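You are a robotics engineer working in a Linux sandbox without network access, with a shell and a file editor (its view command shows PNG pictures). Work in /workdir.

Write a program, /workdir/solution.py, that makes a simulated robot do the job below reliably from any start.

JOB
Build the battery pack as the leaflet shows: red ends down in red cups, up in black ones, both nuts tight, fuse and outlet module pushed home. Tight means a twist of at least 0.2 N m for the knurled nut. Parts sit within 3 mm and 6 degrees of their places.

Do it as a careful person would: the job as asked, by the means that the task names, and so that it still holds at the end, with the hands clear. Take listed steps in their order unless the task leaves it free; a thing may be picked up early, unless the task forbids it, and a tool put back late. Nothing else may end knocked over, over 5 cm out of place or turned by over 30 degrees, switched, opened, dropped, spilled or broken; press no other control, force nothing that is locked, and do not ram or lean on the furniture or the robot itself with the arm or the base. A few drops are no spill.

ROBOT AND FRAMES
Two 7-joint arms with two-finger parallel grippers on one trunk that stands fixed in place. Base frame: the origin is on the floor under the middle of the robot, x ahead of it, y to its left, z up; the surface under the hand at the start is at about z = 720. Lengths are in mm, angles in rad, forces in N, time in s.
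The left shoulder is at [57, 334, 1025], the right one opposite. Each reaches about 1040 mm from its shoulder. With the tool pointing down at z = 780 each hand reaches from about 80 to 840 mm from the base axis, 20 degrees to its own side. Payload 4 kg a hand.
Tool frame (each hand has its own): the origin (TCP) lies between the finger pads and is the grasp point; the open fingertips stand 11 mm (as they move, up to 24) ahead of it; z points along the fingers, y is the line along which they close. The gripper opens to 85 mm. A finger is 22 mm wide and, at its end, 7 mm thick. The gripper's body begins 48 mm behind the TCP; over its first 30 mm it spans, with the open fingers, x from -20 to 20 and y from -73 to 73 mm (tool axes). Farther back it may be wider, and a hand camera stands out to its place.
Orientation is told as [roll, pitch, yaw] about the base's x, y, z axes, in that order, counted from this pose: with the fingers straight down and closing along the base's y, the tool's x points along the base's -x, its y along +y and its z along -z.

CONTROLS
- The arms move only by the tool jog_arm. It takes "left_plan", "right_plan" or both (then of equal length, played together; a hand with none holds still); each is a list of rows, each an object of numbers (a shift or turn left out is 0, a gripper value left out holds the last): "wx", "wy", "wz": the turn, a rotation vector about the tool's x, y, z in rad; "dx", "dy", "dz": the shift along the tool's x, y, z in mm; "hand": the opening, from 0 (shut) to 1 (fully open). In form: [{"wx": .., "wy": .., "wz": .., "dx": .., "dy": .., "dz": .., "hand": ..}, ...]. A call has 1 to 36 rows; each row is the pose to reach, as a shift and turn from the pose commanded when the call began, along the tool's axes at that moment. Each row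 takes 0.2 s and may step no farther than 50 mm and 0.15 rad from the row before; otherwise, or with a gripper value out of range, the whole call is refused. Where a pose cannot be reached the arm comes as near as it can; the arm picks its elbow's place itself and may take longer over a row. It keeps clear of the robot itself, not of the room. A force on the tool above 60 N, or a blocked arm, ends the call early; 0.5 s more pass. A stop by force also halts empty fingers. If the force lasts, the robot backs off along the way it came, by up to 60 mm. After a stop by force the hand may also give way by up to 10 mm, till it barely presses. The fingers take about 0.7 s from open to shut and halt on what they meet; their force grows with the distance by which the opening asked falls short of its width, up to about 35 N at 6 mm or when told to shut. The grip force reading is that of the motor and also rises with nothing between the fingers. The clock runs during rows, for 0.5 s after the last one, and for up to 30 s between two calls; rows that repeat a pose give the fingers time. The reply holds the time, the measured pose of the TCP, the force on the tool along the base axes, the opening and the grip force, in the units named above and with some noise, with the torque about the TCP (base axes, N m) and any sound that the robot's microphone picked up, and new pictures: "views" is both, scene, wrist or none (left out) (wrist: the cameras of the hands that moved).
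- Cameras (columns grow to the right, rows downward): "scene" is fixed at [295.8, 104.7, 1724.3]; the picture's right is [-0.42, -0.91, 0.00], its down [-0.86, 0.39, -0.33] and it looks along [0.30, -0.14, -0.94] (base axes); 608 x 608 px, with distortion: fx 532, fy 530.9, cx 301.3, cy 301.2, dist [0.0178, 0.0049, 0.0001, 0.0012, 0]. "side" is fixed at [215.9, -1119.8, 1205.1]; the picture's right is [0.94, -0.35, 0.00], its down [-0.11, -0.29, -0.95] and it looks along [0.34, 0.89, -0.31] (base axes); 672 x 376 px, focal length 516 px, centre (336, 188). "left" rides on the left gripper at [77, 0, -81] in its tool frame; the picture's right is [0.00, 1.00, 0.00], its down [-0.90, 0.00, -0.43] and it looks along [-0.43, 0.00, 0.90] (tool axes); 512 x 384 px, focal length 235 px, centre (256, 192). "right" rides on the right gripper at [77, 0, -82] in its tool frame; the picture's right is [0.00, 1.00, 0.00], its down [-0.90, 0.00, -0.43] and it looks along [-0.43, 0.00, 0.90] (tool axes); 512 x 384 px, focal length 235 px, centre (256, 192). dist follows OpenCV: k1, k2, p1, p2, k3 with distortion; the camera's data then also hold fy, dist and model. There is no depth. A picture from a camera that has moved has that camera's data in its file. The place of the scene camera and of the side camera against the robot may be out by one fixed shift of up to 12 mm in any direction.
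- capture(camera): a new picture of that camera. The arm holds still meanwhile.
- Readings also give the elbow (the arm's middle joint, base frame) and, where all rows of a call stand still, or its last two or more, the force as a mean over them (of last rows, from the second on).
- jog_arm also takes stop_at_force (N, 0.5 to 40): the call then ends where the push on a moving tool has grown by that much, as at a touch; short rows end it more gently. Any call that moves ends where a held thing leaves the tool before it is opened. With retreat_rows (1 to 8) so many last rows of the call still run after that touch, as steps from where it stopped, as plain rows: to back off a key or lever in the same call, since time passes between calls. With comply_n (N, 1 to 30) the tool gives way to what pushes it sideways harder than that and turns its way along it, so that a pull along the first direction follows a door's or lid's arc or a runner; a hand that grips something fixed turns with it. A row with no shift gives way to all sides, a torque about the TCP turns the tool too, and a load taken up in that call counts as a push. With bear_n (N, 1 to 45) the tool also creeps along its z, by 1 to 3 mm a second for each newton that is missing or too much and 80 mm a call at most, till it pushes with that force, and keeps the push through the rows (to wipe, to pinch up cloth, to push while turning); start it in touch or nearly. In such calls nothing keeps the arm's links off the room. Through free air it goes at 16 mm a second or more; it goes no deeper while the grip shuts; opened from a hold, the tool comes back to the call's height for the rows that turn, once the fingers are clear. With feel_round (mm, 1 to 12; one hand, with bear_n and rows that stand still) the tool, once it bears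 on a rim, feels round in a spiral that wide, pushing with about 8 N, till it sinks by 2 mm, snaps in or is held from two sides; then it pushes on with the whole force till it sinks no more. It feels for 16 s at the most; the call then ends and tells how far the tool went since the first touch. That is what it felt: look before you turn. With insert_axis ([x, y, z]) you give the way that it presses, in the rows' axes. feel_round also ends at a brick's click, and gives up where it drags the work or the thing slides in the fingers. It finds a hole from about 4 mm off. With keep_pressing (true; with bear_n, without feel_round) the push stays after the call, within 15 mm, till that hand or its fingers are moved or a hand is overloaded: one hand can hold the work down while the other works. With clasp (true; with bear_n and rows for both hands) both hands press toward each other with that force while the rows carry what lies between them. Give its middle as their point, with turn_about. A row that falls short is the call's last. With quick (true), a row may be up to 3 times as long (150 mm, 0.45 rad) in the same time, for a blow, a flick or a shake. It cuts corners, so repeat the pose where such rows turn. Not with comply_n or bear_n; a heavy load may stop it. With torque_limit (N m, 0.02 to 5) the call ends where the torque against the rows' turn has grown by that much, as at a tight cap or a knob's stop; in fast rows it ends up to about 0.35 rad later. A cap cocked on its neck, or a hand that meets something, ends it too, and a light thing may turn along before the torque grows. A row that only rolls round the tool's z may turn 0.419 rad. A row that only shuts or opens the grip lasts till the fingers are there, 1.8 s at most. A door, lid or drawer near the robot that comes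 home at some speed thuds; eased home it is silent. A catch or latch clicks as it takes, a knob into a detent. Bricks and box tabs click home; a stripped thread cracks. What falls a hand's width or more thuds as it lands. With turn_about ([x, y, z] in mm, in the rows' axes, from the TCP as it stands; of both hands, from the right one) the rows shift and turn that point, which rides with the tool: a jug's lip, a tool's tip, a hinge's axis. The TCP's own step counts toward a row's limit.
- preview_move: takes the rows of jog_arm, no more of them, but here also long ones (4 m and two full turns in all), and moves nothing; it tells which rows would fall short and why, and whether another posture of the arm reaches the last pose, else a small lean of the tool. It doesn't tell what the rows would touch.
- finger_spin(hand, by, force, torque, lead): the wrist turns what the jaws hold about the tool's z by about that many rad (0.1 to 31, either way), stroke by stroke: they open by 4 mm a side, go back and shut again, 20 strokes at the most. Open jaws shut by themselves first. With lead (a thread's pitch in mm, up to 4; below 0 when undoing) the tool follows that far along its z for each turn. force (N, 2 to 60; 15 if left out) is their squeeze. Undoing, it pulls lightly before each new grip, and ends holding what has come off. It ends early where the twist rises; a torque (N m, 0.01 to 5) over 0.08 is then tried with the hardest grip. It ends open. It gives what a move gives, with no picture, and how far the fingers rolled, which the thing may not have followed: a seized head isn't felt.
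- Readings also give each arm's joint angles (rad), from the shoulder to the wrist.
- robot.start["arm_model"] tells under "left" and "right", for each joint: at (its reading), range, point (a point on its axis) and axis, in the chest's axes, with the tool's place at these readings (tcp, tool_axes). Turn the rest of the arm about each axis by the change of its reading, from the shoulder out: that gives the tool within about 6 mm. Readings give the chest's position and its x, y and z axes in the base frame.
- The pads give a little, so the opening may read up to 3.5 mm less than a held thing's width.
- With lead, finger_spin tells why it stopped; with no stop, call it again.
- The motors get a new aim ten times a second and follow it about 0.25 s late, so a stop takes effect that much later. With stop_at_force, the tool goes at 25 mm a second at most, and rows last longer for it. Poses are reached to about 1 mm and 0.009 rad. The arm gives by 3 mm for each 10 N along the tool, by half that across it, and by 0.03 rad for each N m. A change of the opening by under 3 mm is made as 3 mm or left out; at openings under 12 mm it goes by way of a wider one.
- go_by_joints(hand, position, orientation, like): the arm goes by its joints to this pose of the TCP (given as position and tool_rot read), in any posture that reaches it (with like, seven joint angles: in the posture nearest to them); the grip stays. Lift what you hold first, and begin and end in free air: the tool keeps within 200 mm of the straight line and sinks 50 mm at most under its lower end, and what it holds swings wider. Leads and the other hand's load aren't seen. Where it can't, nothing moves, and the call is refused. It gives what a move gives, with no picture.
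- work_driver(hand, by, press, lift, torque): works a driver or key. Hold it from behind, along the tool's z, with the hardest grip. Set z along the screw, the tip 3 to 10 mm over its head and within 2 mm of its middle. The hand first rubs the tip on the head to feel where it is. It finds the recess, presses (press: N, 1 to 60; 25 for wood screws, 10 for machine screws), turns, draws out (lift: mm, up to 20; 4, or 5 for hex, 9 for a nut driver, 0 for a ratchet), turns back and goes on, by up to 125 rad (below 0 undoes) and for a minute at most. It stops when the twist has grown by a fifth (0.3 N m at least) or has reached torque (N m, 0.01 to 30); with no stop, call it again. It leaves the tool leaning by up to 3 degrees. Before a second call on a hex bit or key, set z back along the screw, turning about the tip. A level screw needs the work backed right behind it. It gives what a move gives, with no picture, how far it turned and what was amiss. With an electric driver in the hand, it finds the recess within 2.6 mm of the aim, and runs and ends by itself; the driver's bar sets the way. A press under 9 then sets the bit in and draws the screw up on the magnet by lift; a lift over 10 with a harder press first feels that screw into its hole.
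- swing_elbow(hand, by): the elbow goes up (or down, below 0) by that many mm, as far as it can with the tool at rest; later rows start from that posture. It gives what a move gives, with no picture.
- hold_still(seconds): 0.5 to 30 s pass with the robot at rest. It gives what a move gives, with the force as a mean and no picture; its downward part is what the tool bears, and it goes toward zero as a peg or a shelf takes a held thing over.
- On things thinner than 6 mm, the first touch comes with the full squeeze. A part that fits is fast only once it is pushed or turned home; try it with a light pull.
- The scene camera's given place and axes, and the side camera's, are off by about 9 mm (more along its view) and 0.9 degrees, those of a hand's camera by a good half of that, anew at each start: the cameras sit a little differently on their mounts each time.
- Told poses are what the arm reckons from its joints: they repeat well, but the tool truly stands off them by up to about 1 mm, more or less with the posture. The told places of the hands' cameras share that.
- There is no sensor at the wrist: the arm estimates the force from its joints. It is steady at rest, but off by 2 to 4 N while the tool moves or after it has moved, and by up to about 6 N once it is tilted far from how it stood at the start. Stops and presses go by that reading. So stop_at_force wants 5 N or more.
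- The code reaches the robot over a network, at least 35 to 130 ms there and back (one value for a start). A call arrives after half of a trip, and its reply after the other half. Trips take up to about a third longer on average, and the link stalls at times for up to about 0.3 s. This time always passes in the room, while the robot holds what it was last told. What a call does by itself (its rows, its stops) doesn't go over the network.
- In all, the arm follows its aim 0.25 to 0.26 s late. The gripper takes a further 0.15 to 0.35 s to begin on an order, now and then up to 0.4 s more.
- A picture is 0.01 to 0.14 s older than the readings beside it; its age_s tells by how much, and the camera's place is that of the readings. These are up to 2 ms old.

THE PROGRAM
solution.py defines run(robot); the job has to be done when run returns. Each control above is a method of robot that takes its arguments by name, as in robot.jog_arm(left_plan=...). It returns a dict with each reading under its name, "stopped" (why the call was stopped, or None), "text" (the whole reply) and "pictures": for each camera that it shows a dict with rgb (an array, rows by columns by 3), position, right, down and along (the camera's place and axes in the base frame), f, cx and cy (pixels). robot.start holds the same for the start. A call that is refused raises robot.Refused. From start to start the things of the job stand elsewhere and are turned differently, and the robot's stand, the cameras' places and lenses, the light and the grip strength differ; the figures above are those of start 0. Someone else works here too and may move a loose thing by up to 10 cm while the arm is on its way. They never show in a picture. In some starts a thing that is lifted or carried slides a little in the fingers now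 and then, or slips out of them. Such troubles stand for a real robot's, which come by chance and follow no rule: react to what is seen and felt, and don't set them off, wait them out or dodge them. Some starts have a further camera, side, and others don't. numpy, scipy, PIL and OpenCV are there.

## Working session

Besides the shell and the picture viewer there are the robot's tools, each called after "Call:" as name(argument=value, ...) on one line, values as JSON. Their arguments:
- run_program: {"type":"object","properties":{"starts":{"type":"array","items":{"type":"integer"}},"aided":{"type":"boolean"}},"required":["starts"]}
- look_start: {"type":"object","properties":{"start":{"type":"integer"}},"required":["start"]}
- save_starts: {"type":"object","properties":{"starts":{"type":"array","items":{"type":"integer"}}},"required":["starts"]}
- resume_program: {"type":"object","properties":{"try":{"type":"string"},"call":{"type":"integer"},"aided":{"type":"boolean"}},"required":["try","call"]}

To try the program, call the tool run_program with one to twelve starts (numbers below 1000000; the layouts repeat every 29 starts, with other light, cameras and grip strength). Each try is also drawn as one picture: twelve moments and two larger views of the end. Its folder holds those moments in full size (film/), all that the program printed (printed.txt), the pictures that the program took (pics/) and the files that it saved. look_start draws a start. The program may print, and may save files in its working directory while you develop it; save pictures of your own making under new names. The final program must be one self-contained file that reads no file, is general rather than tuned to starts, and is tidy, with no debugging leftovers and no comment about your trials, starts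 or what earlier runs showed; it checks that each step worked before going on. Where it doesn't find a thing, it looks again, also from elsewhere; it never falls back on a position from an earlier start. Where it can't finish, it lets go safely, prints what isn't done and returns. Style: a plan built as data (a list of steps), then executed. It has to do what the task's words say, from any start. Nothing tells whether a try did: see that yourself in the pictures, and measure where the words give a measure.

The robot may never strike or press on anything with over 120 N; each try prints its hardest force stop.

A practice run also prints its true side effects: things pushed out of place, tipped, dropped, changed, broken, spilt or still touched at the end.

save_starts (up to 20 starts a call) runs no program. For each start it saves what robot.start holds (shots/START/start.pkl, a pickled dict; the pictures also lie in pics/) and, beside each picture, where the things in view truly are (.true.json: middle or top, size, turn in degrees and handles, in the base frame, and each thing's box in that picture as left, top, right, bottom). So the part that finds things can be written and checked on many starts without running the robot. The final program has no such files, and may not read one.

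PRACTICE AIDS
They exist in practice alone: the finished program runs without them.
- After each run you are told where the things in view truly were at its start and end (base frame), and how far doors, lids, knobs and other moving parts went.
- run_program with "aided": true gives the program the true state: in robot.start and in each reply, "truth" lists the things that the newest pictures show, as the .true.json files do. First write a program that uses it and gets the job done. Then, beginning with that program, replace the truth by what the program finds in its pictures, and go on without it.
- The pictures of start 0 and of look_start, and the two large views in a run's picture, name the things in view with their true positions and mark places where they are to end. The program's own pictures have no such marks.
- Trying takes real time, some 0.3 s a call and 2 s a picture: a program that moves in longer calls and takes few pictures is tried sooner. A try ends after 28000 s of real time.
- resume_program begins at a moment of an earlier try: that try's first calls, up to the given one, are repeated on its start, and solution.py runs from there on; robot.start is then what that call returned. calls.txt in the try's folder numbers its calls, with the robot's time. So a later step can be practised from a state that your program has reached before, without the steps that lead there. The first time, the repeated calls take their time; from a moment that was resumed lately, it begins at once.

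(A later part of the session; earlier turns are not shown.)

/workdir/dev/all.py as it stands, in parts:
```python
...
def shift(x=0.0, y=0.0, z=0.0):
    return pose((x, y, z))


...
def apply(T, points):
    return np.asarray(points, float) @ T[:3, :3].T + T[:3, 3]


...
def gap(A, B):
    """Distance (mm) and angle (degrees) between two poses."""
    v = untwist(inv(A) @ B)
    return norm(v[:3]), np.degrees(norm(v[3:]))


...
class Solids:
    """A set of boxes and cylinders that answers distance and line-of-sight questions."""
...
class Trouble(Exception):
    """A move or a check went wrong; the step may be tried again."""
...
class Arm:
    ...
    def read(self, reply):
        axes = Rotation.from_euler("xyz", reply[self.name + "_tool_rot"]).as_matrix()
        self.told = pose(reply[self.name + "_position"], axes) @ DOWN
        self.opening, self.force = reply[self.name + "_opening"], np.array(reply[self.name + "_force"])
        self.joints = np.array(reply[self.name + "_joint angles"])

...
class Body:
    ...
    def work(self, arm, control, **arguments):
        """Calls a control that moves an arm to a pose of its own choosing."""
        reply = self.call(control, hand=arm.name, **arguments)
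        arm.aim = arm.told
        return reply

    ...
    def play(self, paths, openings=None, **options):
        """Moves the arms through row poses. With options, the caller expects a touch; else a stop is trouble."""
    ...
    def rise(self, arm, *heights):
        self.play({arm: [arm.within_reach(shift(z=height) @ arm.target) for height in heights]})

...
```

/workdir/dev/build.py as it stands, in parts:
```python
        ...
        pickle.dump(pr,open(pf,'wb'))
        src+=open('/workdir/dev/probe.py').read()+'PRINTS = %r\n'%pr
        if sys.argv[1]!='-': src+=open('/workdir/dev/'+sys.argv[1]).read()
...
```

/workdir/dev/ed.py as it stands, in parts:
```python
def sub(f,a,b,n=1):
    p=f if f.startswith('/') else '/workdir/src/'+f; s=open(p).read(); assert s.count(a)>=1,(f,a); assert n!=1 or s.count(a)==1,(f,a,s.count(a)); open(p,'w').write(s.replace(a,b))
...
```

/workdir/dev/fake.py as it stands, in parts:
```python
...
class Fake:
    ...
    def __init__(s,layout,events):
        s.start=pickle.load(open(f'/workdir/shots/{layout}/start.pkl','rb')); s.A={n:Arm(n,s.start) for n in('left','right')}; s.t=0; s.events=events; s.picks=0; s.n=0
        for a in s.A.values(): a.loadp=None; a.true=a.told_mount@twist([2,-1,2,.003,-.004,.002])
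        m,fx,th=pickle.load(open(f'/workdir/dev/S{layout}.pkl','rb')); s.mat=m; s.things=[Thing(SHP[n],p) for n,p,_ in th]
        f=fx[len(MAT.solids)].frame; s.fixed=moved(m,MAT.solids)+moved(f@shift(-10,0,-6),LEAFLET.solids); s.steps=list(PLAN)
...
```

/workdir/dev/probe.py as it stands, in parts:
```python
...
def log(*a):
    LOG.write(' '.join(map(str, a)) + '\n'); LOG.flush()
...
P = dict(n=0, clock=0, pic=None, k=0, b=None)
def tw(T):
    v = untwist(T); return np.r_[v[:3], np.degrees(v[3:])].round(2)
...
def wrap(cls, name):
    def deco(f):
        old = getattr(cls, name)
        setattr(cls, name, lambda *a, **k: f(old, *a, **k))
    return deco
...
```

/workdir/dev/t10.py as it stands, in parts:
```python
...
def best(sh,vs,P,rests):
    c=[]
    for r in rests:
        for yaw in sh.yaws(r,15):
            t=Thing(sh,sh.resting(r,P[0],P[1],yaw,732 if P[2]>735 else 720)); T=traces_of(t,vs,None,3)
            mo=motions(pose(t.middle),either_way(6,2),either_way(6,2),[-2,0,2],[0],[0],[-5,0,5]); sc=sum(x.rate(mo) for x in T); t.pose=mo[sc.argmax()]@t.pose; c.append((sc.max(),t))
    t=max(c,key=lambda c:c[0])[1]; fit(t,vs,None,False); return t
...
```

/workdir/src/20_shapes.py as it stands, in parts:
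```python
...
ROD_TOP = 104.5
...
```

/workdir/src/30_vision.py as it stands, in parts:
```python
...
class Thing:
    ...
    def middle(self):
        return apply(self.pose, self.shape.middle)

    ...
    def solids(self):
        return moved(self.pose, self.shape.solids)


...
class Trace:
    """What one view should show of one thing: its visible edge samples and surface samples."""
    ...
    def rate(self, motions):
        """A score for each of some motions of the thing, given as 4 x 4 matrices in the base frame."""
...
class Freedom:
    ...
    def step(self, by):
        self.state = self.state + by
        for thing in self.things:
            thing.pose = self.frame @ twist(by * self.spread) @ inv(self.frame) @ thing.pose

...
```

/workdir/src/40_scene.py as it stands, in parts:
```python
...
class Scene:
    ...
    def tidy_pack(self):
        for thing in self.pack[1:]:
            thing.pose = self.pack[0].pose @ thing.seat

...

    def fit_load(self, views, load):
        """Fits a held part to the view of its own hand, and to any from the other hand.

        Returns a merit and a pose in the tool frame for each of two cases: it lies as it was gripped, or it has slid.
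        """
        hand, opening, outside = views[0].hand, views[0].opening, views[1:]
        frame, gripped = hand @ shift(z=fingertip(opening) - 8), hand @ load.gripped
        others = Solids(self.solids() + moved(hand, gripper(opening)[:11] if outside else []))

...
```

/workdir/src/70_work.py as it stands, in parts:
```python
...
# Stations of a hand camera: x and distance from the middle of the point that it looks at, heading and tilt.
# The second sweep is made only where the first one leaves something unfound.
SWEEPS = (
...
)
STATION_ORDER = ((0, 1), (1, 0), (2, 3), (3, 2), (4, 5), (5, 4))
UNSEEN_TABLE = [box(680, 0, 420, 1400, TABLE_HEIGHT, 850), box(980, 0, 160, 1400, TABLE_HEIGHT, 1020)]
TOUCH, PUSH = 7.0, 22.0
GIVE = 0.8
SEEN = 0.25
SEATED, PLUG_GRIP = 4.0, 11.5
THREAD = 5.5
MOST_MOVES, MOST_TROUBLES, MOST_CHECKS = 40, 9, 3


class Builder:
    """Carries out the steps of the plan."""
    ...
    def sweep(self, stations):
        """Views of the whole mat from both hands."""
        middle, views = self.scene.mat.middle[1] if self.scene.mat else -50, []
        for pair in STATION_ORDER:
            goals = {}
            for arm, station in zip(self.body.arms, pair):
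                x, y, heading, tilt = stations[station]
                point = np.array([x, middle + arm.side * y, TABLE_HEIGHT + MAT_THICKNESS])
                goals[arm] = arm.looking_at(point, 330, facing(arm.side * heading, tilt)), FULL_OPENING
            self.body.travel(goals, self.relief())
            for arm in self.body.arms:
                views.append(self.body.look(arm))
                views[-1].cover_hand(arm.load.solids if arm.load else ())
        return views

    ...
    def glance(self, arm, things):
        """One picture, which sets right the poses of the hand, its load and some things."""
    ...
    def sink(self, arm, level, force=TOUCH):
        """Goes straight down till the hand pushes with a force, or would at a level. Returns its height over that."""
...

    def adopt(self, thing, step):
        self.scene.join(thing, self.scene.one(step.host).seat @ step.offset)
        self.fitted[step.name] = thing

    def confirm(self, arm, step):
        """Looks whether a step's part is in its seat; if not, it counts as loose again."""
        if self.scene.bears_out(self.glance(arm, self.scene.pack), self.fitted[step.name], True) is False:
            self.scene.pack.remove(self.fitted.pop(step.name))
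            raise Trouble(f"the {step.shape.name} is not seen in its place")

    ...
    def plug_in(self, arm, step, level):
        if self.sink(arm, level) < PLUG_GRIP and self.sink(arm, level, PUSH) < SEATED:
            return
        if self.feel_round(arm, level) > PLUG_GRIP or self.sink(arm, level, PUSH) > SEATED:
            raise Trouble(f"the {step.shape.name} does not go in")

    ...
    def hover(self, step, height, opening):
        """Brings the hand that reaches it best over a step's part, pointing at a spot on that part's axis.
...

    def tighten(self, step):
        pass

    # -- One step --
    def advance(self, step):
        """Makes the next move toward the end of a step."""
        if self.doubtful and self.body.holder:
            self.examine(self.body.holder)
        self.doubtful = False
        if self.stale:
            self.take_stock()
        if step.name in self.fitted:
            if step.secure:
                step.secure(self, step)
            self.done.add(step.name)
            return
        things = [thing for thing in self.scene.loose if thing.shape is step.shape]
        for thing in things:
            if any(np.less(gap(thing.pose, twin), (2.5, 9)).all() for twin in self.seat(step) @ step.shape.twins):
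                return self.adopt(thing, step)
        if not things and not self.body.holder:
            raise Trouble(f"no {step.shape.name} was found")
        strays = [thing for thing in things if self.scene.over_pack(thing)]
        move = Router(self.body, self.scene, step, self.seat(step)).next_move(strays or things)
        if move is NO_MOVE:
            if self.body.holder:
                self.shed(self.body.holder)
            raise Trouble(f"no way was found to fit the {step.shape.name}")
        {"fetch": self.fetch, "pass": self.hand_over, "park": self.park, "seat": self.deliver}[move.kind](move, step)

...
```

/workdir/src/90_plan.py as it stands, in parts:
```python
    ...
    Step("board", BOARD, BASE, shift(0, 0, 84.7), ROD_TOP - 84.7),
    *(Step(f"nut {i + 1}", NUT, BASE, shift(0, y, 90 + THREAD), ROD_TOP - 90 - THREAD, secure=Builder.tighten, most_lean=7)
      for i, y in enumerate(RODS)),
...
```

```bash
cd /workdir; cat src/20_shapes.py src/60_routes.py
```

```text
# ---------------------------------------------------------------------------
# Shapes. Each has its origin under its middle, and lies as it does in the
# finished pack, whose long axis is y.
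# ---------------------------------------------------------------------------

COLOURS = (None, "mat", "wood", "blue", "red", "green", "yellow", "orange", "white", "ivory", "grey", "metal", "knurl", "black")
TABLE_HEIGHT = 720.0
MAT_THICKNESS = 12.0


def bore(x, y, z, radius, colour):
    """The rim of a round hole, or of a spot, in a level face of the given colour."""
    return carried(shift(x, y), circle(radius, z) * np.repeat([1, 1, -1], 3)), colour


def slot(x, y, z, length, width, colour):
    """The rim of an oblong hole in a level face of the given colour."""
    corners = [np.array([i * length / 2, j * width / 2, 0]) for i, j in ((1, 1), (-1, 1), (-1, -1), (1, -1))]
    rows = [line(corners[i - 1], corners[i], corners[i - 1] + corners[i]) for i in range(4)]
    return carried(shift(x, y, z), np.vstack(rows)), colour


UPRIGHT, UPSIDE_DOWN, ON_SIDE, ON_END = np.eye(4), turn(Y, 180), turn(Y, 90), turn(X, 90)
ROUND = 0


class Shape:
    """Solids and face marks, with the samples by which the cameras know them.

    `rests` are the ways it can lie; `fold` is how often it repeats in a turn about its z (ROUND: always);
    `reversible`: it may be turned end over end; `handle` tells by which solid it is held, if not by all.
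    """

    def __init__(self, name, solids, marks=(), rests=(UPRIGHT,), fold=2, step=3.0, reversible=False, handle=None):
        self.name, self.solids, self.rests, self.fold = name, solids, rests, fold
        self.body, self.handle = Solids(solids), Solids(solids if handle is None else [solids[handle]])
        self.low, self.high = self.body.bounds()
        self.middle, self.radius = (self.low + self.high) / 2, norm(self.high - self.low) / 2
        self.twins = np.array([about(self.middle, way) @ turn(Z, yaw) for way in (UPRIGHT, UPSIDE_DOWN)[:1 + reversible]
                               for yaw in np.arange(0, 360, 15 if fold == ROUND else 360 / fold)])
        self.edges = [(rows, s.colour) for s in solids for rows in solid_edges(s)] + list(marks)
        skins = [solid_skin(s, step) for s in solids]
        skin = np.vstack(skins)
        colour = np.concatenate([np.full(len(rows), COLOURS.index(s.colour)) for rows, s in zip(skins, solids)])
        bare = self.body.distance(skin[:, :3] + 0.3 * skin[:, 3:]) > 0.1
        self.skin, self.skin_colour = skin[bare & (colour > 0)], colour[bare & (colour > 0)]
        self.hull = np.vstack([solid_hull(s, step) for s in solids])
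        self.core = self.skin[:, :3] - 2.5 * self.skin[:, 3:]

    def outline(self, eye):
        """Edge samples as seen from an eye: their rows, their colours and the edge that each lies on."""
        edges = self.edges + [(rows, s.colour) for s in self.solids if s.round for rows in solid_flanks(s, eye)]
        counts = [len(rows) for rows, _ in edges]
        colours = np.repeat([COLOURS.index(colour) for _, colour in edges], counts)
        return np.vstack([rows for rows, _ in edges]), colours, np.repeat(np.arange(len(edges)), counts)

    def resting(self, rest, x, y, yaw, floor):
        """Its pose when it lies in that way on a level floor, with its middle over x, y."""
        turned = turn(Z, yaw) @ rest @ pose(-self.middle)
        return shift(x, y, floor - apply(turned, self.hull)[:, 2].min()) @ turned

    def yaws(self, rest, step):
        """The turns about the vertical that differ when it lies in that way."""
        if abs(rest[2, 2]) < 0.5:
            return spaced(0, 360, step)
        return np.zeros(1) if self.fold == ROUND else spaced(0, 360 / self.fold, step)


RINGS = [(x, y) for x in (40, 115) for y in (180, 235, 290, 345)]
MAT = Shape(
    "mat",
    [box(0, 0, 340, 800, 0, 12, "mat"), cylinder(-110, -170, 8, 12, 31, "white")]
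    + [cylinder(x, y, 14.4, 12, 24.5, "white") for x, y in RINGS]
    + [cylinder(-75, y, 2.8, 12, 26) for y in (285, 345)],
    [bore(x, y, 24.5, 9.8, "white") for x, y in RINGS],
    fold=1, step=8,
)
LEAFLET_FOOT = Shape("leaflet", [box(0, 0, 8, 420, 0, 1, "white")], step=6)
CUPS = [(x, y, colour) for y, colour in ((40.5, "black"), (13.5, "red"), (-13.5, "black"), (-40.5, "red"))
        for x in (18, -18)]
RODS = (78, -78)
ROD_TOP = 104.5
BASE = Shape(
    "base",
    [box(0, 0, 80, 190, 0, 9.7, "grey")]
    + [cylinder(x, y, 12.5, 9.7, 22.5, colour) for x, y, colour in CUPS]
    + [cylinder(0, y, 3, 9.7, ROD_TOP) for y in RODS],
    [bore(x, y, 22.2, 9.5, colour) for x, y, colour in CUPS],
    fold=1, step=5,
)
CELL = Shape(
    "cell",
    [cylinder(0, 0, 8.9, 0.3, 52.4, "green"), cylinder(0, 0, 9, 52.4, 64.2, "red"),
     cylinder(0, 0, 4, 64.2, 65), cylinder(0, 0, 7.6, 0, 0.3)],
    rests=(UPRIGHT, UPSIDE_DOWN, ON_SIDE), fold=ROUND,
)
SLEEVE = Shape(
    "sleeve", [cylinder(0, 0, 8, 0, 55, "metal")], [bore(0, 0, z, 4, "metal") for z in (0, 55)],
    rests=(UPRIGHT, ON_SIDE), fold=ROUND, reversible=True,
)
PINS = ((4.5, 40.5), (-4.5, 40.5), (0, 13.5), (0, -13.5), (4.5, -40.5), (-4.5, -40.5))
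HOLDER = Shape(
    "holder",
    [box(0, 0, 59, 180, 0, 10, "yellow")] + [cylinder(0, y, 9, 10, 20, "yellow") for y in RODS]
    + [cylinder(x, y, 1.5, 10, 24) for x, y in PINS],
    [bore(x, y, 10, 9.8, "yellow") for x, y, _ in CUPS] + [bore(0, y, 20, 3.4, "yellow") for y in RODS],
    step=5, handle=0,
)
RED_LINK, BLACK_LINK = (
    Shape(colour + " link", [box(0, 0, 56, 24, 0, 10, colour)], [bore(x, 0, 10, 2.2, colour) for x in (-4.5, 4.5)])
    for colour in ("red", "black")
)
BLUE_LINK = Shape(
    "blue link", [box(0, 0, 56, 51, 0, 10, "blue")], [bore(0, y, 10, 2.2, "blue") for y in (-13.5, 13.5)], step=4
)
FUSE_SOCKET, OUTLET_SOCKET = (0, 27, 24), (0, -18, 18)
BOARD = Shape(
    "board",
    [box(0, 0, 57, 180, 0, 5.3, "green"), box(0, 27, 24, 26, 5.3, 24, "black"), box(0, -18, 36, 44, 5.3, 17.8, "black")],
    [bore(0, y, 5.3, 3.4, "green") for y in RODS],
    fold=1, step=5, handle=2,
)
NUT = Shape(
    "nut", [cylinder(0, 0, 7, 0, 3), cylinder(0, 0, 13, 3, 15, "knurl")],
    [bore(0, 0, z, 3, "metal") for z in (0, 15)],
    rests=(UPRIGHT, UPSIDE_DOWN, ON_SIDE), fold=ROUND, step=2, handle=1,
)
FUSE = Shape(
    "fuse", [box(0, 0, 15.2, 21.2, 0, 14, "orange"), cylinder(0, 0, 2.5, -16.5, 0, "metal")],
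    rests=(ON_SIDE, ON_END, UPSIDE_DOWN), step=2, handle=0,
)
OUTLET = Shape(
    "outlet",
    [box(0, 0, 29.5, 35.7, 0, 19.7, "ivory")] + [cylinder(x, y, 1.2, -9.7, 0) for x in (-8, 8) for y in (-10, 10)],
    [slot(x, 0, 19.7, 5, 12, "ivory") for x in (-4.5, 4.5)],
    rests=(UPRIGHT, UPSIDE_DOWN, ON_SIDE, ON_END), handle=0,
)


def fingertip(opening):
    """How far the fingertips stand ahead of the TCP."""
    return np.sqrt(57.5 ** 2 - (opening / 2 - 5.7) ** 2) - 33.1


def pads(opening):
    tip = fingertip(opening)
    return [box(0, side * (opening / 2 + 3.75), 22, 7.5, tip - 37.5, tip, "black") for side in (-1, 1)]


def pad_outlines(opening):
    """The pads as the hand's own camera sees them: their bevels leave only these edges sharp."""
    shape, tip = Shape("pads", pads(opening), step=10), fingertip(opening)
    shape.body, shape.edges = Solids([]), []
    for side in (-1, 1):
        for a, b, inward, step, colour in (
            ((-10.25, 0, -32), (-10.25, 0, -3), (1, 1, 0), 1, "black"),
            ((-8, 0, -0.25), (7, 0, -0.25), (0, 1, -1), 1, "black"),
            ((11, 0.5, -2.8), (11, 6.5, -2.8), (-1, 0, -1), 0.4, "black"),
            ((11, 1.8, -34), (11, 1.8, -5), -Y, 2, None),
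            ((11, 7, -34), (11, 7, -4), -Y, 2, None),
        ):
            rows = carried(shift(0, opening / 2, tip), line(a, b, inward, step))
            shape.edges.append((rows * np.tile([1, side, 1], 3), colour))
    return shape


def gripper(opening):
    """The solids of a hand, in its tool frame."""
    tip, half = fingertip(opening), opening / 2
    backs = [(18, 5, 13, 5, 22), (20, 5, 19, 22, 36), (28, 1, 32, 36, 58)]
    fingers = [box(0, side * (half + (inner + outer) / 2), wide, outer - inner, tip - last, tip - first)
               for wide, inner, outer, first, last in backs for side in (-1, 1)]
    return pads(opening) + fingers + [
        *(box(0, side * (half + 15), 40, 30, tip - 70, tip - 46) for side in (-1, 1)),
        box(0, 0, 40, 124 + opening / 4, -95, min(tip - 58, -55)),
        cylinder(0, 0, 40, -200, -72),
        cylinder(0, 0, 48, -355, -200),
        box(-42, 0, 26, 42, -132, -82),
        box(83, 0, 40, 34, -118, -80),
        box(62, 0, 50, 90, -178, -112),
    ]


# ---------------------------------------------------------------------------
# Routes: by which grasps, and through which hands, a part gets to its seat.
# ---------------------------------------------------------------------------

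LEANS = (0, 2, 4, 6, 8, 12, 16, 22, 30, 38, 45)
MEETING_POINTS = grid((520, 590), (-100, 0, 100), (900, 950))
STANDOFF = 70.0
RESERVE = 5.0

Move = namedtuple("Move", "cost kind arm tool width thing taking", defaults=(None,) * 6)
NO_MOVE = Move(np.inf)


def pinches(shape):
    """The pairs of faces by which a part can be pinched: a frame between them (y across), their size, and a cost."""
    low, high = shape.handle.bounds()
    middle, (length, width, height) = pose((low + high) / 2), high - low
    if shape.fold == ROUND:
        yield middle, (1, width, height), 0
    else:
        yield middle, (length, width, height), 0
        yield middle @ turn(Z, 90), (width, length, height), 0
    ends = np.outer([shape.low[2] + 0.3, shape.high[2] - 0.3], Z)
    if len(shape.rests) > 1 and shape.body.distance(ends).max() < 0:
        yield pose(ends.mean(0)) @ turn(X, 90), (5, shape.high[2] - shape.low[2], 5), 2.5


@functools.cache
def grasps_of(shape):
    """The ways to hold a part: tool poses in its own frame, the widths that they shut on, and their costs."""
    is_round, found = shape.fold == ROUND, []
    pitches = {(side + sense * lean) % 360: lean for side in range(0, 360, 90) for lean in LEANS for sense in (1, -1)}
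    for frame, (length, width, height), price in pinches(shape):
        if width > 70:
            continue
        face = grid(spaced(-length / 2, length / 2, 1), [0], spaced(-height / 2, height / 2, 0.5))
        full, tip, hand = min(length, 22) * min(height, 17) * 2, fingertip(width), Solids(gripper(width + 1))
        if is_round and height > 40:
            places = grid(np.array([-1, -0.55, 0, 0.55, 1]) * (height / 2 - 9), [0], [2.5, 4.5, 6.5, 9.5])
        else:
            places = grid([0], [0] if is_round else [-9, -4.5, 0, 4.5, 9], [-2.7, -1, 0.5, 2, 3.5, 5, 8])
        for (pitch, lean), (anchor, offset, depth) in itertools.product(pitches.items(), places):
            if is_round and pitch > (8 if price else 180):
                continue
            tool = shift(z=anchor) @ turn(Y, pitch) @ DOWN @ shift(offset, 0, depth - tip)
            across, _, along = apply(inv(tool), face).T
            touching = (np.abs(across) < 10.5) & (along < tip - 0.5)
            bite = tip - along[touching].min(initial=tip)
            if touching.sum() < (0.8 if price else 0.2) * full or bite > 30:
                continue
            if hand.distance(apply(inv(frame @ tool), shape.hull), 1).min() > 0.3:
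                firm = min(touching.sum() / full, 1) * min(0.4 + bite / 10, 1)
                lever = abs(anchor * np.sin(np.radians(pitch))) / 50 + abs(offset) / 12
                cost = price + 3 * (1 - firm) + lean / 25 + lever + ramp(bite, 19, 45)
                found += [(frame @ tool @ turn(Z, roll), round(width, 1), cost) for roll in (0, 180)]
    return tuple(np.array(column) for column in zip(*found))


def settled(shape, place):
    """The same pose, but for a lying round part spun so that its y axis is level."""
    if shape.fold != ROUND or abs(place[2, 2]) > 0.8:
        return place
    return place @ turn(Z, np.degrees(np.arctan2(place[2, 1], place[2, 0])))


def squared(shape, held, width):
    """The pose in the tool frame that a part takes when the pads shut on it."""
    endwise = abs(held[1, 2]) > 0.7
    across = unit(held[1, :3] * [1, 1, 0]) if shape.fold == ROUND and not endwise else np.round(held[1, :3])
    held = about(fingertip(width) * Z, aligning(held[:3, :3] @ across, Y)) @ held
    return shift(y=-apply(held, shape.middle if endwise else shape.handle.centres[0])[1]) @ held


def free_spots(body, scene, shape):
    """Two spots on the mat that have room for a part, and that both hands reach easily."""
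    points = apply(scene.mat.pose, grid(either_way(140, 20), either_way(360, 20), [MAT_THICKNESS + 5]))
    room = Solids(scene.solids()[1:]).distance(points, 150) - norm((shape.high - shape.low)[:2]) / 2
    farthest = np.max([norm(points - arm.shoulder, axis=1) for arm in body.arms], 0)
    scores, spots = 3 * np.minimum(room, 55) - np.maximum(farthest, 690) - 1000 * (room < 12), []
    for _ in range(2):
        spots.append(points[scores.argmax()])
        scores[norm(points - spots[-1], axis=1) < 70] = -np.inf
    return spots


class Router:
    """Finds the next move toward one seat. Costs are kept as arrays over all grasps; a part in a hand adds its own."""

    def __init__(self, body, scene, step, seat):
        self.body, self.scene, self.shape, self.relief = body, scene, step.shape, Relief(scene.solids())
        self.grasps, self.widths, self.costs = grasps_of(step.shape)
        self.holder = body.holder
        if self.holder:
            self.grasps = np.concatenate([self.grasps, [inv(self.holder.load.pose)]])
            self.widths, self.costs = np.append(self.widths, self.holder.width), np.append(self.costs, np.inf)
        self.known, self.endings = {}, {}
        for arm in body.arms:
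            costs, tools = self.holds(arm, seat, self.relief, step.entry + 5)
            lean = np.degrees(np.arccos(np.clip(-tools[:, 2, 2], -1, 1)))
            self.endings[arm] = np.where(lean < step.most_lean, costs + 3 * (lean / step.most_lean) ** 2, np.inf), tools

    def holds(self, arm, place, relief, rise=25):
        """For each grasp: what it costs an arm to hold the part by it at a place and `rise` above, and its tool pose.

        Grasps that are still to be made have to leave some reach and room to spare.
        """
        tools = (settled(self.shape, place) @ self.shape.twins)[None] @ self.grasps[:, None]
        costs = np.full(tools.shape[:2], np.inf)
        steep, made = tools[..., 2, 2] < -0.5, np.broadcast_to(np.isinf(self.costs)[:, None], costs.shape)
        costs[steep] = np.maximum(*(arm.strain(shift(z=z) @ tools[steep], RESERVE * ~made[steep]) for z in (0, rise)))
        for width in np.unique(self.widths):
            live = np.isfinite(costs) & (self.widths == width)[:, None]
            eased = tools[live] + np.multiply.outer(made[live], shift(z=1.5) - np.eye(4))
            costs[live] += relief.crowding(eased, width) + 4 * np.abs(eased[:, 2, 1])
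        best = np.arange(len(costs)), costs.argmin(1)
        return costs[best], tools[best]

    def remembered(self, arm, place):
        key = arm, place.tobytes()
            self.known[key] = self.holds(arm, place, self.relief)

    def seating(self, arm, costs):
        """Straight to the seat. Like the other ways, it returns the grasp to use and the move to make with it."""
        more, tools = self.endings[arm]
        best = (costs + more).argmin()
        return best, Move(costs[best] + more[best], "seat", arm, tools[best])

    def passing(self, arm, costs):
        """Through the other hand."""
        offers = self.costs + self.endings[self.body.other(arm)][0]
        takes = np.argsort(offers)[:min(np.isfinite(offers).sum(), 200)]
        axes = (self.shape.twins[:, None] @ self.grasps[takes])[..., :3, 2]
        opposed = (axes @ self.grasps[:, :3, 2].T).min(0, initial=1) < 0.15
        totals = np.where(opposed, offers[takes, None] + costs, np.inf).ravel()
        for pair in np.argsort(totals)[:min(np.isfinite(totals).sum(), 30)]:
            take, give = takes[pair // len(costs)], pair % len(costs)
            if (arm, give, take) not in self.known:
                self.known[arm, give, take] = self.meeting(arm, give, take)
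            move = self.known[arm, give, take]
            if np.isfinite(move.cost):
                return give, move._replace(cost=totals[pair] + move.cost / 2 + 2)
        return 0, NO_MOVE

    def meeting(self, giver, give, take):
        """Where two hands had best meet, to pass the part from one grasp to another."""
        taker, giving, best = self.body.other(giver), self.grasps[give], NO_MOVE
        hand, points = Solids(gripper(self.widths[give] + 12)), np.vstack(hand_points(round(self.widths[take] + 16)))
        rolls = np.array([pose(point) @ turn(Y, roll) for point in MEETING_POINTS for roll in range(0, 360, 20)])
        for taking in self.shape.twins[::1 + len(self.shape.twins) // 12] @ self.grasps[take]:
            if giving[:3, 2] @ taking[:3, 2] > 0.15 or hand.distance(apply(inv(giving) @ taking, points), 3).min() < 2.5:
                continue
            places = rolls @ aligning(giving[:3, 2] - taking[:3, 2], -giver.side * Y) @ pose(-self.shape.middle)
            costs = sum(np.maximum(arm.strain(places @ grasp), arm.strain(places @ grasp @ shift(z=-STANDOFF)))
                        for arm, grasp in ((giver, giving), (taker, taking))) + (places[:, 2, 3] - 850) / 500
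            for i in np.argsort(costs)[:min((costs < best.cost).sum(), 12)]:
                tools = places[i] @ np.array([giving, taking, giving @ shift(z=-STANDOFF), taking @ shift(z=-STANDOFF)])
                if self.relief.excess(tools, points, 16).max() < -30:
                    best = Move(costs[i], "pass", giver, tools[0], self.widths[take], None, inv(giving) @ taking)
                    break
        return best

    def parking(self, arm, costs, rests=None, hopeful=False):
        """By way of a free spot, on which the part is stood or laid; if `hopeful`, even with no route from there."""
        best = 0, NO_MOVE
        rests = rests or [rest for rest in self.shape.rests[:1 + (self.shape.fold == ROUND)] if abs(rest[2, 2]) > 0.5]
        for (x, y, _), rest in itertools.product(free_spots(self.body, self.scene, self.shape), rests):
            for yaw in self.shape.yaws(rest, 45):
                place = self.shape.resting(rest, x, y, yaw, TABLE_HEIGHT + MAT_THICKNESS)
                more, tools = self.remembered(arm, place)
                grasp = (costs + more).argmin()
                cost = costs[grasp] + more[grasp] + 3
                if cost < best[1].cost:
                    cost += min(self.onward(place), 30 if hopeful else np.inf)
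                    if cost < best[1].cost:
                        best = grasp, Move(cost, "park", arm, tools[grasp])
        return best

    def laying(self, arm, costs):
        return self.parking(arm, costs, self.shape.rests, True)

    def onward(self, place):
        """The cost of going on from a parking place."""
        key = place.tobytes()
            starts = [(arm, self.costs + self.remembered(arm, place)[0]) for arm in self.body.arms]
            self.known[key] = self.cheapest(starts, (self.seating, self.passing))[2].cost

    @staticmethod
    def cheapest(starts, ways):
        """The best start, grasp and move. A more roundabout way is tried only while the best one is dear."""
        best = 0, 0, NO_MOVE
        for rank, way in enumerate(ways):
            for i, (arm, costs) in enumerate(starts):
                if costs.min() + (0, 3.5, 5, 12)[rank] < best[2].cost:
                    best = min(best, (i, *way(arm, costs)), key=lambda option: option[2].cost)
        return best

    def next_move(self, things):
        """What to do next with the part in hand, or else with one of some loose things."""
        ways = self.seating, self.passing, self.parking, self.laying
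        if self.holder:
            return self.cheapest([(self.holder, np.where(np.isinf(self.costs), 0, np.inf))], ways)[2]
        best = NO_MOVE
        for skews in ([(0, 0)], [(0, 20), (0, -20), (13, 0), (13, 20), (13, -20)]):
            picks = [self.pick(arm, thing, *skew) for thing in things for arm in self.body.arms for skew in skews]
            i, grasp, move = self.cheapest([(arm, costs) for arm, _, costs, _ in picks], ways)
            if move.cost < best.cost:
                arm, thing, _, tools = picks[i]
                best = Move(move.cost, "fetch", arm, tools[grasp], self.widths[grasp], thing)
            if best.cost < np.inf:
                break
        return best

    def pick(self, arm, thing, tip, yaw):
        """The costs and tool poses of picking a thing up; with a tip or a yaw, the fingers are to turn it so far."""
        skew = about(thing.middle, turn(np.cross(thing.middle - arm.shoulder, Z), tip) @ turn(Z, yaw))
        costs, tools = self.holds(arm, skew @ thing.pose, Relief(self.scene.solids(thing)))
        return arm, thing, self.costs + costs + tip / 10 + abs(yaw) / 20, tools
```

```bash
cd /workdir; cat > /tmp/e.py <<'EOF'
import sys; sys.path.insert(0,'/workdir/dev')
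from ed import *
W='70_work.py'
sub(W,'''    def tighten(self, step):
        pass
''','''    def gauge(self, arm, nut):
        """Looks how high on its rod a nut is, and returns its height over the board."""
        self.scene.sound(self.glance(arm, self.scene.pack), nut, BOARD_TOP + np.arange(-1, THREAD + 3, 0.25))
        return nut.seat[2, 3] - BOARD_TOP

    def tighten(self, step):
        nut = self.fitted[step.name]
        arm, tool = self.hover(step, NUT_GRIP, NUT_OPENING)
        tool = shift(z=BOARD_TOP - nut.seat[2, 3] + min(self.gauge(arm, nut), THREAD)) @ tool
        self.body.play({arm: [shift(z=z) @ tool for z in (9, 5, 2, 0)]}, stop_at_force=10)
        for _ in range(MOST_SPINS):
            why = self.body.work(arm, "finger_spin", by=31, force=15, torque=TWIST, lead=PITCH)["stopped"] or ""
            if why:
                break
        self.body.rise(arm, 5, 14)
        height = self.gauge(arm, nut)
        self.body.rise(arm, 28)
        self.confirm(arm, step)
        if "torque" not in why or height > 2.5:
            raise Trouble("the nut is not tight")
''')
sub(W,'''SEATED, PLUG_GRIP = 4.0, 11.5
THREAD = 5.5
MOST_MOVES, MOST_TROUBLES, MOST_CHECKS = 40, 9, 3
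''','''SEATED, PLUGGED, PLUG_GRIP = 4.0, 5.5, 11.5
THREAD, PITCH, TWIST = 5.5, 1.0, 0.4
NUT_GRIP, NUT_OPENING = 3.5, 38
MOST_MOVES, MOST_TROUBLES, MOST_CHECKS, MOST_SPINS = 40, 9, 3, 5
''')
sub(W,'self.sink(arm, level, PUSH) < SEATED:','self.sink(arm, level, PUSH) < PLUGGED:')
sub(W,'self.sink(arm, level, PUSH) > SEATED:','self.sink(arm, level, PUSH) > PLUGGED:')
sub(W,'''        for thing in things:
            if any(np.less(gap(thing.pose, twin), (2.5, 9)).all() for twin in self.seat(step) @ step.shape.twins):
                return self.adopt(thing, step)
        if not things and not self.body.holder:
''','''        for thing in things:
            if self.in_seat(thing, step):
                return self.adopt(thing, step)
        if not things and not self.body.holder:
''')
sub(W,'''    def adopt(self, thing, step):''','''    def in_seat(self, thing, step):
        """Whether a thing is in a step's seat, or farther down its thread than that."""
        seat = self.seat(step)
        place = shift(z=np.clip(apply(seat, thing.shape.middle)[2] - thing.middle[2], 0, THREAD)) @ thing.pose
        return any(np.less(gap(place, twin), (2.5, 9)).all() for twin in seat @ step.shape.twins)

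    def adopt(self, thing, step):''')
sub(W,'''        middle, views = self.scene.mat.middle[1] if self.scene.mat else -50, []
''','''        middle, views = (self.scene.mat.middle[1] if self.scene.mat else -50) + STAGGERS[self.troubles % 3], []
''')
sub(W,'''UNSEEN_TABLE''','''STAGGERS = (0, 35, -35)
UNSEEN_TABLE''',n=0) if 0 else None
sub(W,'''(4, 5), (5, 4))
''','''(4, 5), (5, 4))
STAGGERS = (0, 35, -35)
''')
sub(W,'''# The second sweep is made only where the first one leaves something unfound.''','''# The second sweep is made only where the first one leaves something unfound; after trouble they are staggered.''')
sub('40_scene.py','''    def fit_load(self''','''    def sound(self, view, thing, heights):
        """Seats a thing of the pack at that one of some heights over the base's foot which a view bears out best."""
        rises = np.array([shift(z=height - thing.seat[2, 3]) for height in heights])
        thing.seat = rises[Trace(view, thing, Solids(self.solids(thing))).rate(rises).argmax()] @ thing.seat
        self.tidy_pack()

    def fit_load(self''')
sub('20_shapes.py','ROD_TOP = 104.5','BOARD_TOP, ROD_TOP = 90.0, 104.5')
sub('90_plan.py','shift(0, y, 90 + THREAD), ROD_TOP - 90 - THREAD, secure=Builder.tighten, most_lean=7)','''shift(0, y, BOARD_TOP + THREAD), ROD_TOP - BOARD_TOP - THREAD,
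           secure=Builder.tighten, most_lean=7)''')
s=open('/workdir/dev/probe.py').read()
s+='''@wrap(Builder, 'gauge')
def _(old, self, arm, nut):
    h = old(self, arm, nut); log('   GAUGE %.2f' % h, 'base', tw(self.scene.pack[0].pose)); return h
'''
open('/workdir/dev/probe.py','w').write(s)
EOF
python /tmp/e.py; sed -n '/^class Trace/,/^def /p' src/30_vision.py; grep -n "finger_spin" -A14 dev/fake.py | head -40
```

```text
class Trace:
    """What one view should show of one thing: its visible edge samples and surface samples."""

    def __init__(self, view, thing, others=None, carried_along=False, most=450):
        self.view, self.thing, self.carried_along = view, thing, carried_along
        shape, place = thing.shape, self.place()
        eye = apply(inv(place), view.frame[:3, 3])

        def visible(points):
            world = apply(place, points)
            seen = view.shows(view.project(world)) if shape.name != "pads" else np.ones(len(points), bool)
            seen[seen] = ~shape.body.hides(points[seen], eye, -0.12)
            if others is not None:
                seen[seen] = ~others.hides(world[seen], view.frame[:3, 3], -0.12)
            return np.flatnonzero(seen)

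        rows, colours, edges = shape.outline(eye)
        keep = visible(rows[:, :3])
        keep = keep[np.linspace(0, len(keep) - 1, min(len(keep), most)).astype(int)]
        self.rows, self.row_colour, self.edge = rows[keep], colours[keep], edges[keep]
        facing = (unit(eye - shape.skin[:, :3]) * shape.skin[:, 3:]).sum(1)
        front = np.flatnonzero(facing > 0.2)
        keep = front[visible(shape.skin[front, :3])]
        self.share = facing[keep].sum() / max(facing[front].sum(), 1e-6)
        keep = keep[np.linspace(0, len(keep) - 1, min(len(keep), most // 3)).astype(int)]
        self.skin, self.skin_colour = shape.skin[keep, :3], shape.skin_colour[keep]
        self.facing = facing[keep] / (np.bincount(self.skin_colour)[self.skin_colour] + 15)
        self.scale = view.focal / norm(eye - shape.middle)
        self.weight = self.share * min(self.scale, 1.5) ** 2

    def place(self):
        """The thing's pose in the base frame. One that the hand carries along has its pose in the tool frame."""
        return self.view.hand @ self.thing.pose if self.carried_along else self.thing.pose

    def laid(self):
        """The edge samples in the camera's frame, their pixels, and their normals there, which point inward."""
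        rows = carried(inv(self.view.frame) @ self.place(), self.rows)
        pixels = self.view.pixels(rows[:, :3])
        along, inward = (self.view.pixels(rows[:, :3] + 0.1 * rows[:, i:i + 3]) - pixels for i in (3, 6))
        normals = unit(along[:, ::-1] * [1, -1])
        return rows[:, :3], pixels, normals * np.where((normals * inward).sum(1) < 0, -1, 1)[:, None]

    def support(self, pixels, normals, contrast):
        """How much the picture speaks for the edges at the pixels (samples by trials)."""
        inside = self.view.colour(pixels + 1.4 * normals[:, None], self.row_colour[:, None])
        return contrast / (contrast + 2 * self.view.faint) * (0.25 + 0.75 * inside)

    def rate(self, motions):
        """A score for each of some motions of the thing, given as 4 x 4 matrices in the base frame."""
        into = inv(self.view.frame) @ motions @ self.place()

        def pixels(points):
            return self.view.pixels(np.einsum("mij,nj->nmi", into[:, :3, :3], points, optimize=True) + into[:, :3, 3])

        normals, edge = self.laid()[2], pixels(self.rows[:, :3])
        edges = self.support(edge, normals, self.view.contrast(edge, normals)).sum(0) / max(len(self.rows), 1)
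        colours = self.facing @ self.view.colour(pixels(self.skin), self.skin_colour[:, None])
        return edges + 0.5 * colours / max(self.facing.sum(), 1e-6)

    def match(self, reach):
        """For each sample: its point, the gradient of its distance from the picture's edge, that distance, a weight."""
        local, pixels, normals = self.laid()
        steps = np.arange(-reach - 1, reach + 1.1, 0.5)
        across = pixels[:, None] + steps[:, None] * normals[:, None]
        contrast = self.view.contrast(across, normals, cv2.INTER_CUBIC)
        inner = contrast[:, 2:-2]
        peaks = (inner >= contrast[:, 1:-3]) & (inner > contrast[:, 3:-1])
        support = peaks * self.support(across[:, 2:-2], normals, inner)
        best = (support * np.exp(-0.7 * (steps[2:-2] / reach) ** 2)).argmax(1)
        each = np.arange(len(best))
        before, top, after = (contrast[each, best + i] for i in (0, 2, 4))
        found = steps[best + 2] + np.clip(0.5 * (before - after) / np.minimum(before - 2 * top + after, -1e-6), -1, 1)
        depth = local[:, 2:]
        gradient = np.c_[normals, -(normals * local[:, :2] / depth).sum(1)] * self.view.focal / depth
        points, directions = np.hsplit(carried(self.view.frame, np.c_[local, gradient]), 2)
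        return points, directions, -found, support[each, best] ** 2

    def agreement(self):
        """The shares of the edges and of the colours that the picture bears out."""
        _, _, distance, weight = self.match(1.5)
        edges = (ramp(weight, 0.01, 0.12) * np.exp(-0.5 * (distance / 0.9) ** 2)).sum() / max(len(weight), 1)
        colours = self.view.colour(self.view.project(apply(self.place(), self.skin)), self.skin_colour)
        return np.array([edges, self.facing @ colours / max(self.facing.sum(), 1e-6)])


class Freedom:
    """Lets a fit move some things as one: `spread` is how far they may be off (mm, degrees) in the axes of `frame`.

    `off` is the motion by which they have been moved already.
    """

    def __init__(self, things, frame, spread, off=np.eye(4)):
        self.things, self.frame = things, frame
        self.spread = np.array(spread, float) * np.repeat([1, np.pi / 180], 3) + 1e-9
        self.state = untwist(off) / self.spread

    def step(self, by):
        self.state = self.state + by
        for thing in self.things:
            thing.pose = self.frame @ twist(by * self.spread) @ inv(self.frame) @ thing.pose

    def lever(self, trace):
        """The frame (in the base frame) in which it moves the trace's samples against the picture, and the sense."""
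        view = trace.view
        if trace.thing in self.things:
            return (view.hand @ self.frame if trace.carried_along else self.frame), 1
        if view.mount in self.things or (view.error in self.things and not trace.carried_along):
            return view.tool @ self.frame, -1
        return None


def adjust(traces, freedoms, reaches):
85:    def finger_spin(s,hand,by,force=15,torque=None,lead=0):
86-        a=s.A[hand]; s.set_hand(a,0); t=a.load; left=t.pose[2,3]-s.one(BASE).pose[2,3]-90; d=min(by/6.283*1.0,left)
87-        t.pose=shift(z=-d)@t.pose; a.load=None; a.opening=34; a.aim=a.told=a.told@shift(z=by/6.283*lead if d<left else d); s.t+=30
88-        r=s.reply('the twist reached the torque' if d==left else None); return r
89-    def swing_elbow(s,**k): return s.reply()
90-    def hold_still(s,**k): return s.reply()
91-import builtins
92-F=Fake(int(sys.argv[1]),sys.argv[2:]); t0=time.time(); run(F)
93-builtins.print('real %.0f'%(time.time()-t0),[ (st.name,round(float(min(norm(t.middle-apply(F.host(st)@st.offset,t.shape.middle)) for t in F.things if t.shape is st.shape)),1))[1] for st in PLAN])
```

```bash
cd /workdir; cat > dev/x5.py <<'EOF'
MOST_TROUBLES = 5
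@wrap(Builder, 'advance')
def _(old, self, step):
    if P['clock'] > 2100: raise RuntimeError('too long')
    return old(self, step)
EOF
python dev/build.py x5.py; head -20 dev/fake.py | cut -c1-200; mkdir -p /tmp/f1 /tmp/f2; (cd /tmp/f1; rm -f *; timeout 550 python /workdir/dev/fake.py 5 2>&1 | tail -8) & (cd /tmp/f2; rm -f *; timeout 550 python /workdir/dev/fake.py 4 drop3 2>&1 | tail -8); wait
```

```text
"""python fake.py layout [event ...]: runs solution.py against a kinematic stand-in."""
import sys,os,pickle,time
os.makedirs('/tmp/fake%s'%sys.argv[1],exist_ok=True); os.chdir('/tmp/fake%s'%sys.argv[1]); os.system('rm -f *')
exec(compile(open('/workdir/solution.py').read(),'/workdir/solution.py','exec'))
SHP={s.name:s for s in PARTS}
RGB={None:(.6,.6,.62),'mat':(.43,.58,.69),'wood':(.62,.48,.36),'blue':(.15,.25,.75),'red':(.8,.15,.13),'green':(.2,.5,.25),'yellow':(.85,.72,.2),'orange':(.9,.4,.1),'white':(.9,.9,.9),'ivory':(.9,.9,.
def render(frame,solids,spots):
    u,v=np.meshgrid(np.arange(512)-255.5,np.arange(384)-191.5); D=np.dstack([u/235,v/235,0*u+1])@frame[:3,:3].T; o=frame[:3,3]
    depth=np.where(D[...,2]<0,(720-o[2])/np.minimum(D[...,2],-1e-6),1e5); img=np.zeros((384,512,3))+RGB['wood']
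    for s in solids:
        L=apply(inv(frame),solid_hull(s._replace(round=False),1000))
        if (L[:,2]<1).all(): continue
        if (L[:,2]<1).any(): lo,hi=(0,0),(512,384)
        else: px=L[:,:2]/L[:,2:]*235+[256,192]; lo=np.clip(px.min(0)-1,0,[512,384]).astype(int); hi=np.clip(px.max(0)+2,0,[512,384]).astype(int)
        sl=slice(lo[1],hi[1]),slice(lo[0],hi[0]); d=D[sl]@s.frame[:3,:3]
        if not d.size: continue
        d[np.abs(d)<1e-9]=1e-9; p=apply(inv(s.frame),o); a,b=(-s.half-p)/d,(s.half-p)/d; en=np.minimum(a,b); ax=en.argmax(2); t0,t1=en.max(2),np.maximum(a,b).min(2)
        n=-np.sign(d)*np.eye(3)[ax]
        if s.round:
            q=(d[...,:2]**2).sum(2); m=-(d[...,:2]@p[:2])/q; sp=m*m-(p[:2]@p[:2]-s.half[0]**2)/q; sp=np.sign(sp)*np.sqrt(np.abs(sp))
Traceback (most recent call last):
  File "/workdir/dev/fake.py", line 92, in <module>
    F=Fake(int(sys.argv[1]),sys.argv[2:]); t0=time.time(); run(F)
  File "/workdir/dev/fake.py", line 32, in __init__
    m,fx,th=pickle.load(open(f'/workdir/dev/S{layout}.pkl','rb')); s.mat=m; s.things=[Thing(SHP[n],p) for n,p,_ in th]
                        ~~~~^^^^^^^^^^^^^^^^^^^^^^^^^^^^^^^^^^^^
FileNotFoundError: [Errno 2] No such file or directory: '/workdir/dev/S5.pkl'
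FAKE: drop
cell 5, red end up: the part slipped out of the fingers
END t513 calls 425
real 158 [0.0, 0.0, 0.3, 0.3, 0.1, 0.0, 0.1, 0.1, 0.3, 0.1, 0.3, 0.2, 0.3, 0.2, 0.3, 5.2, 5.8, 0.4, 0.3]
```

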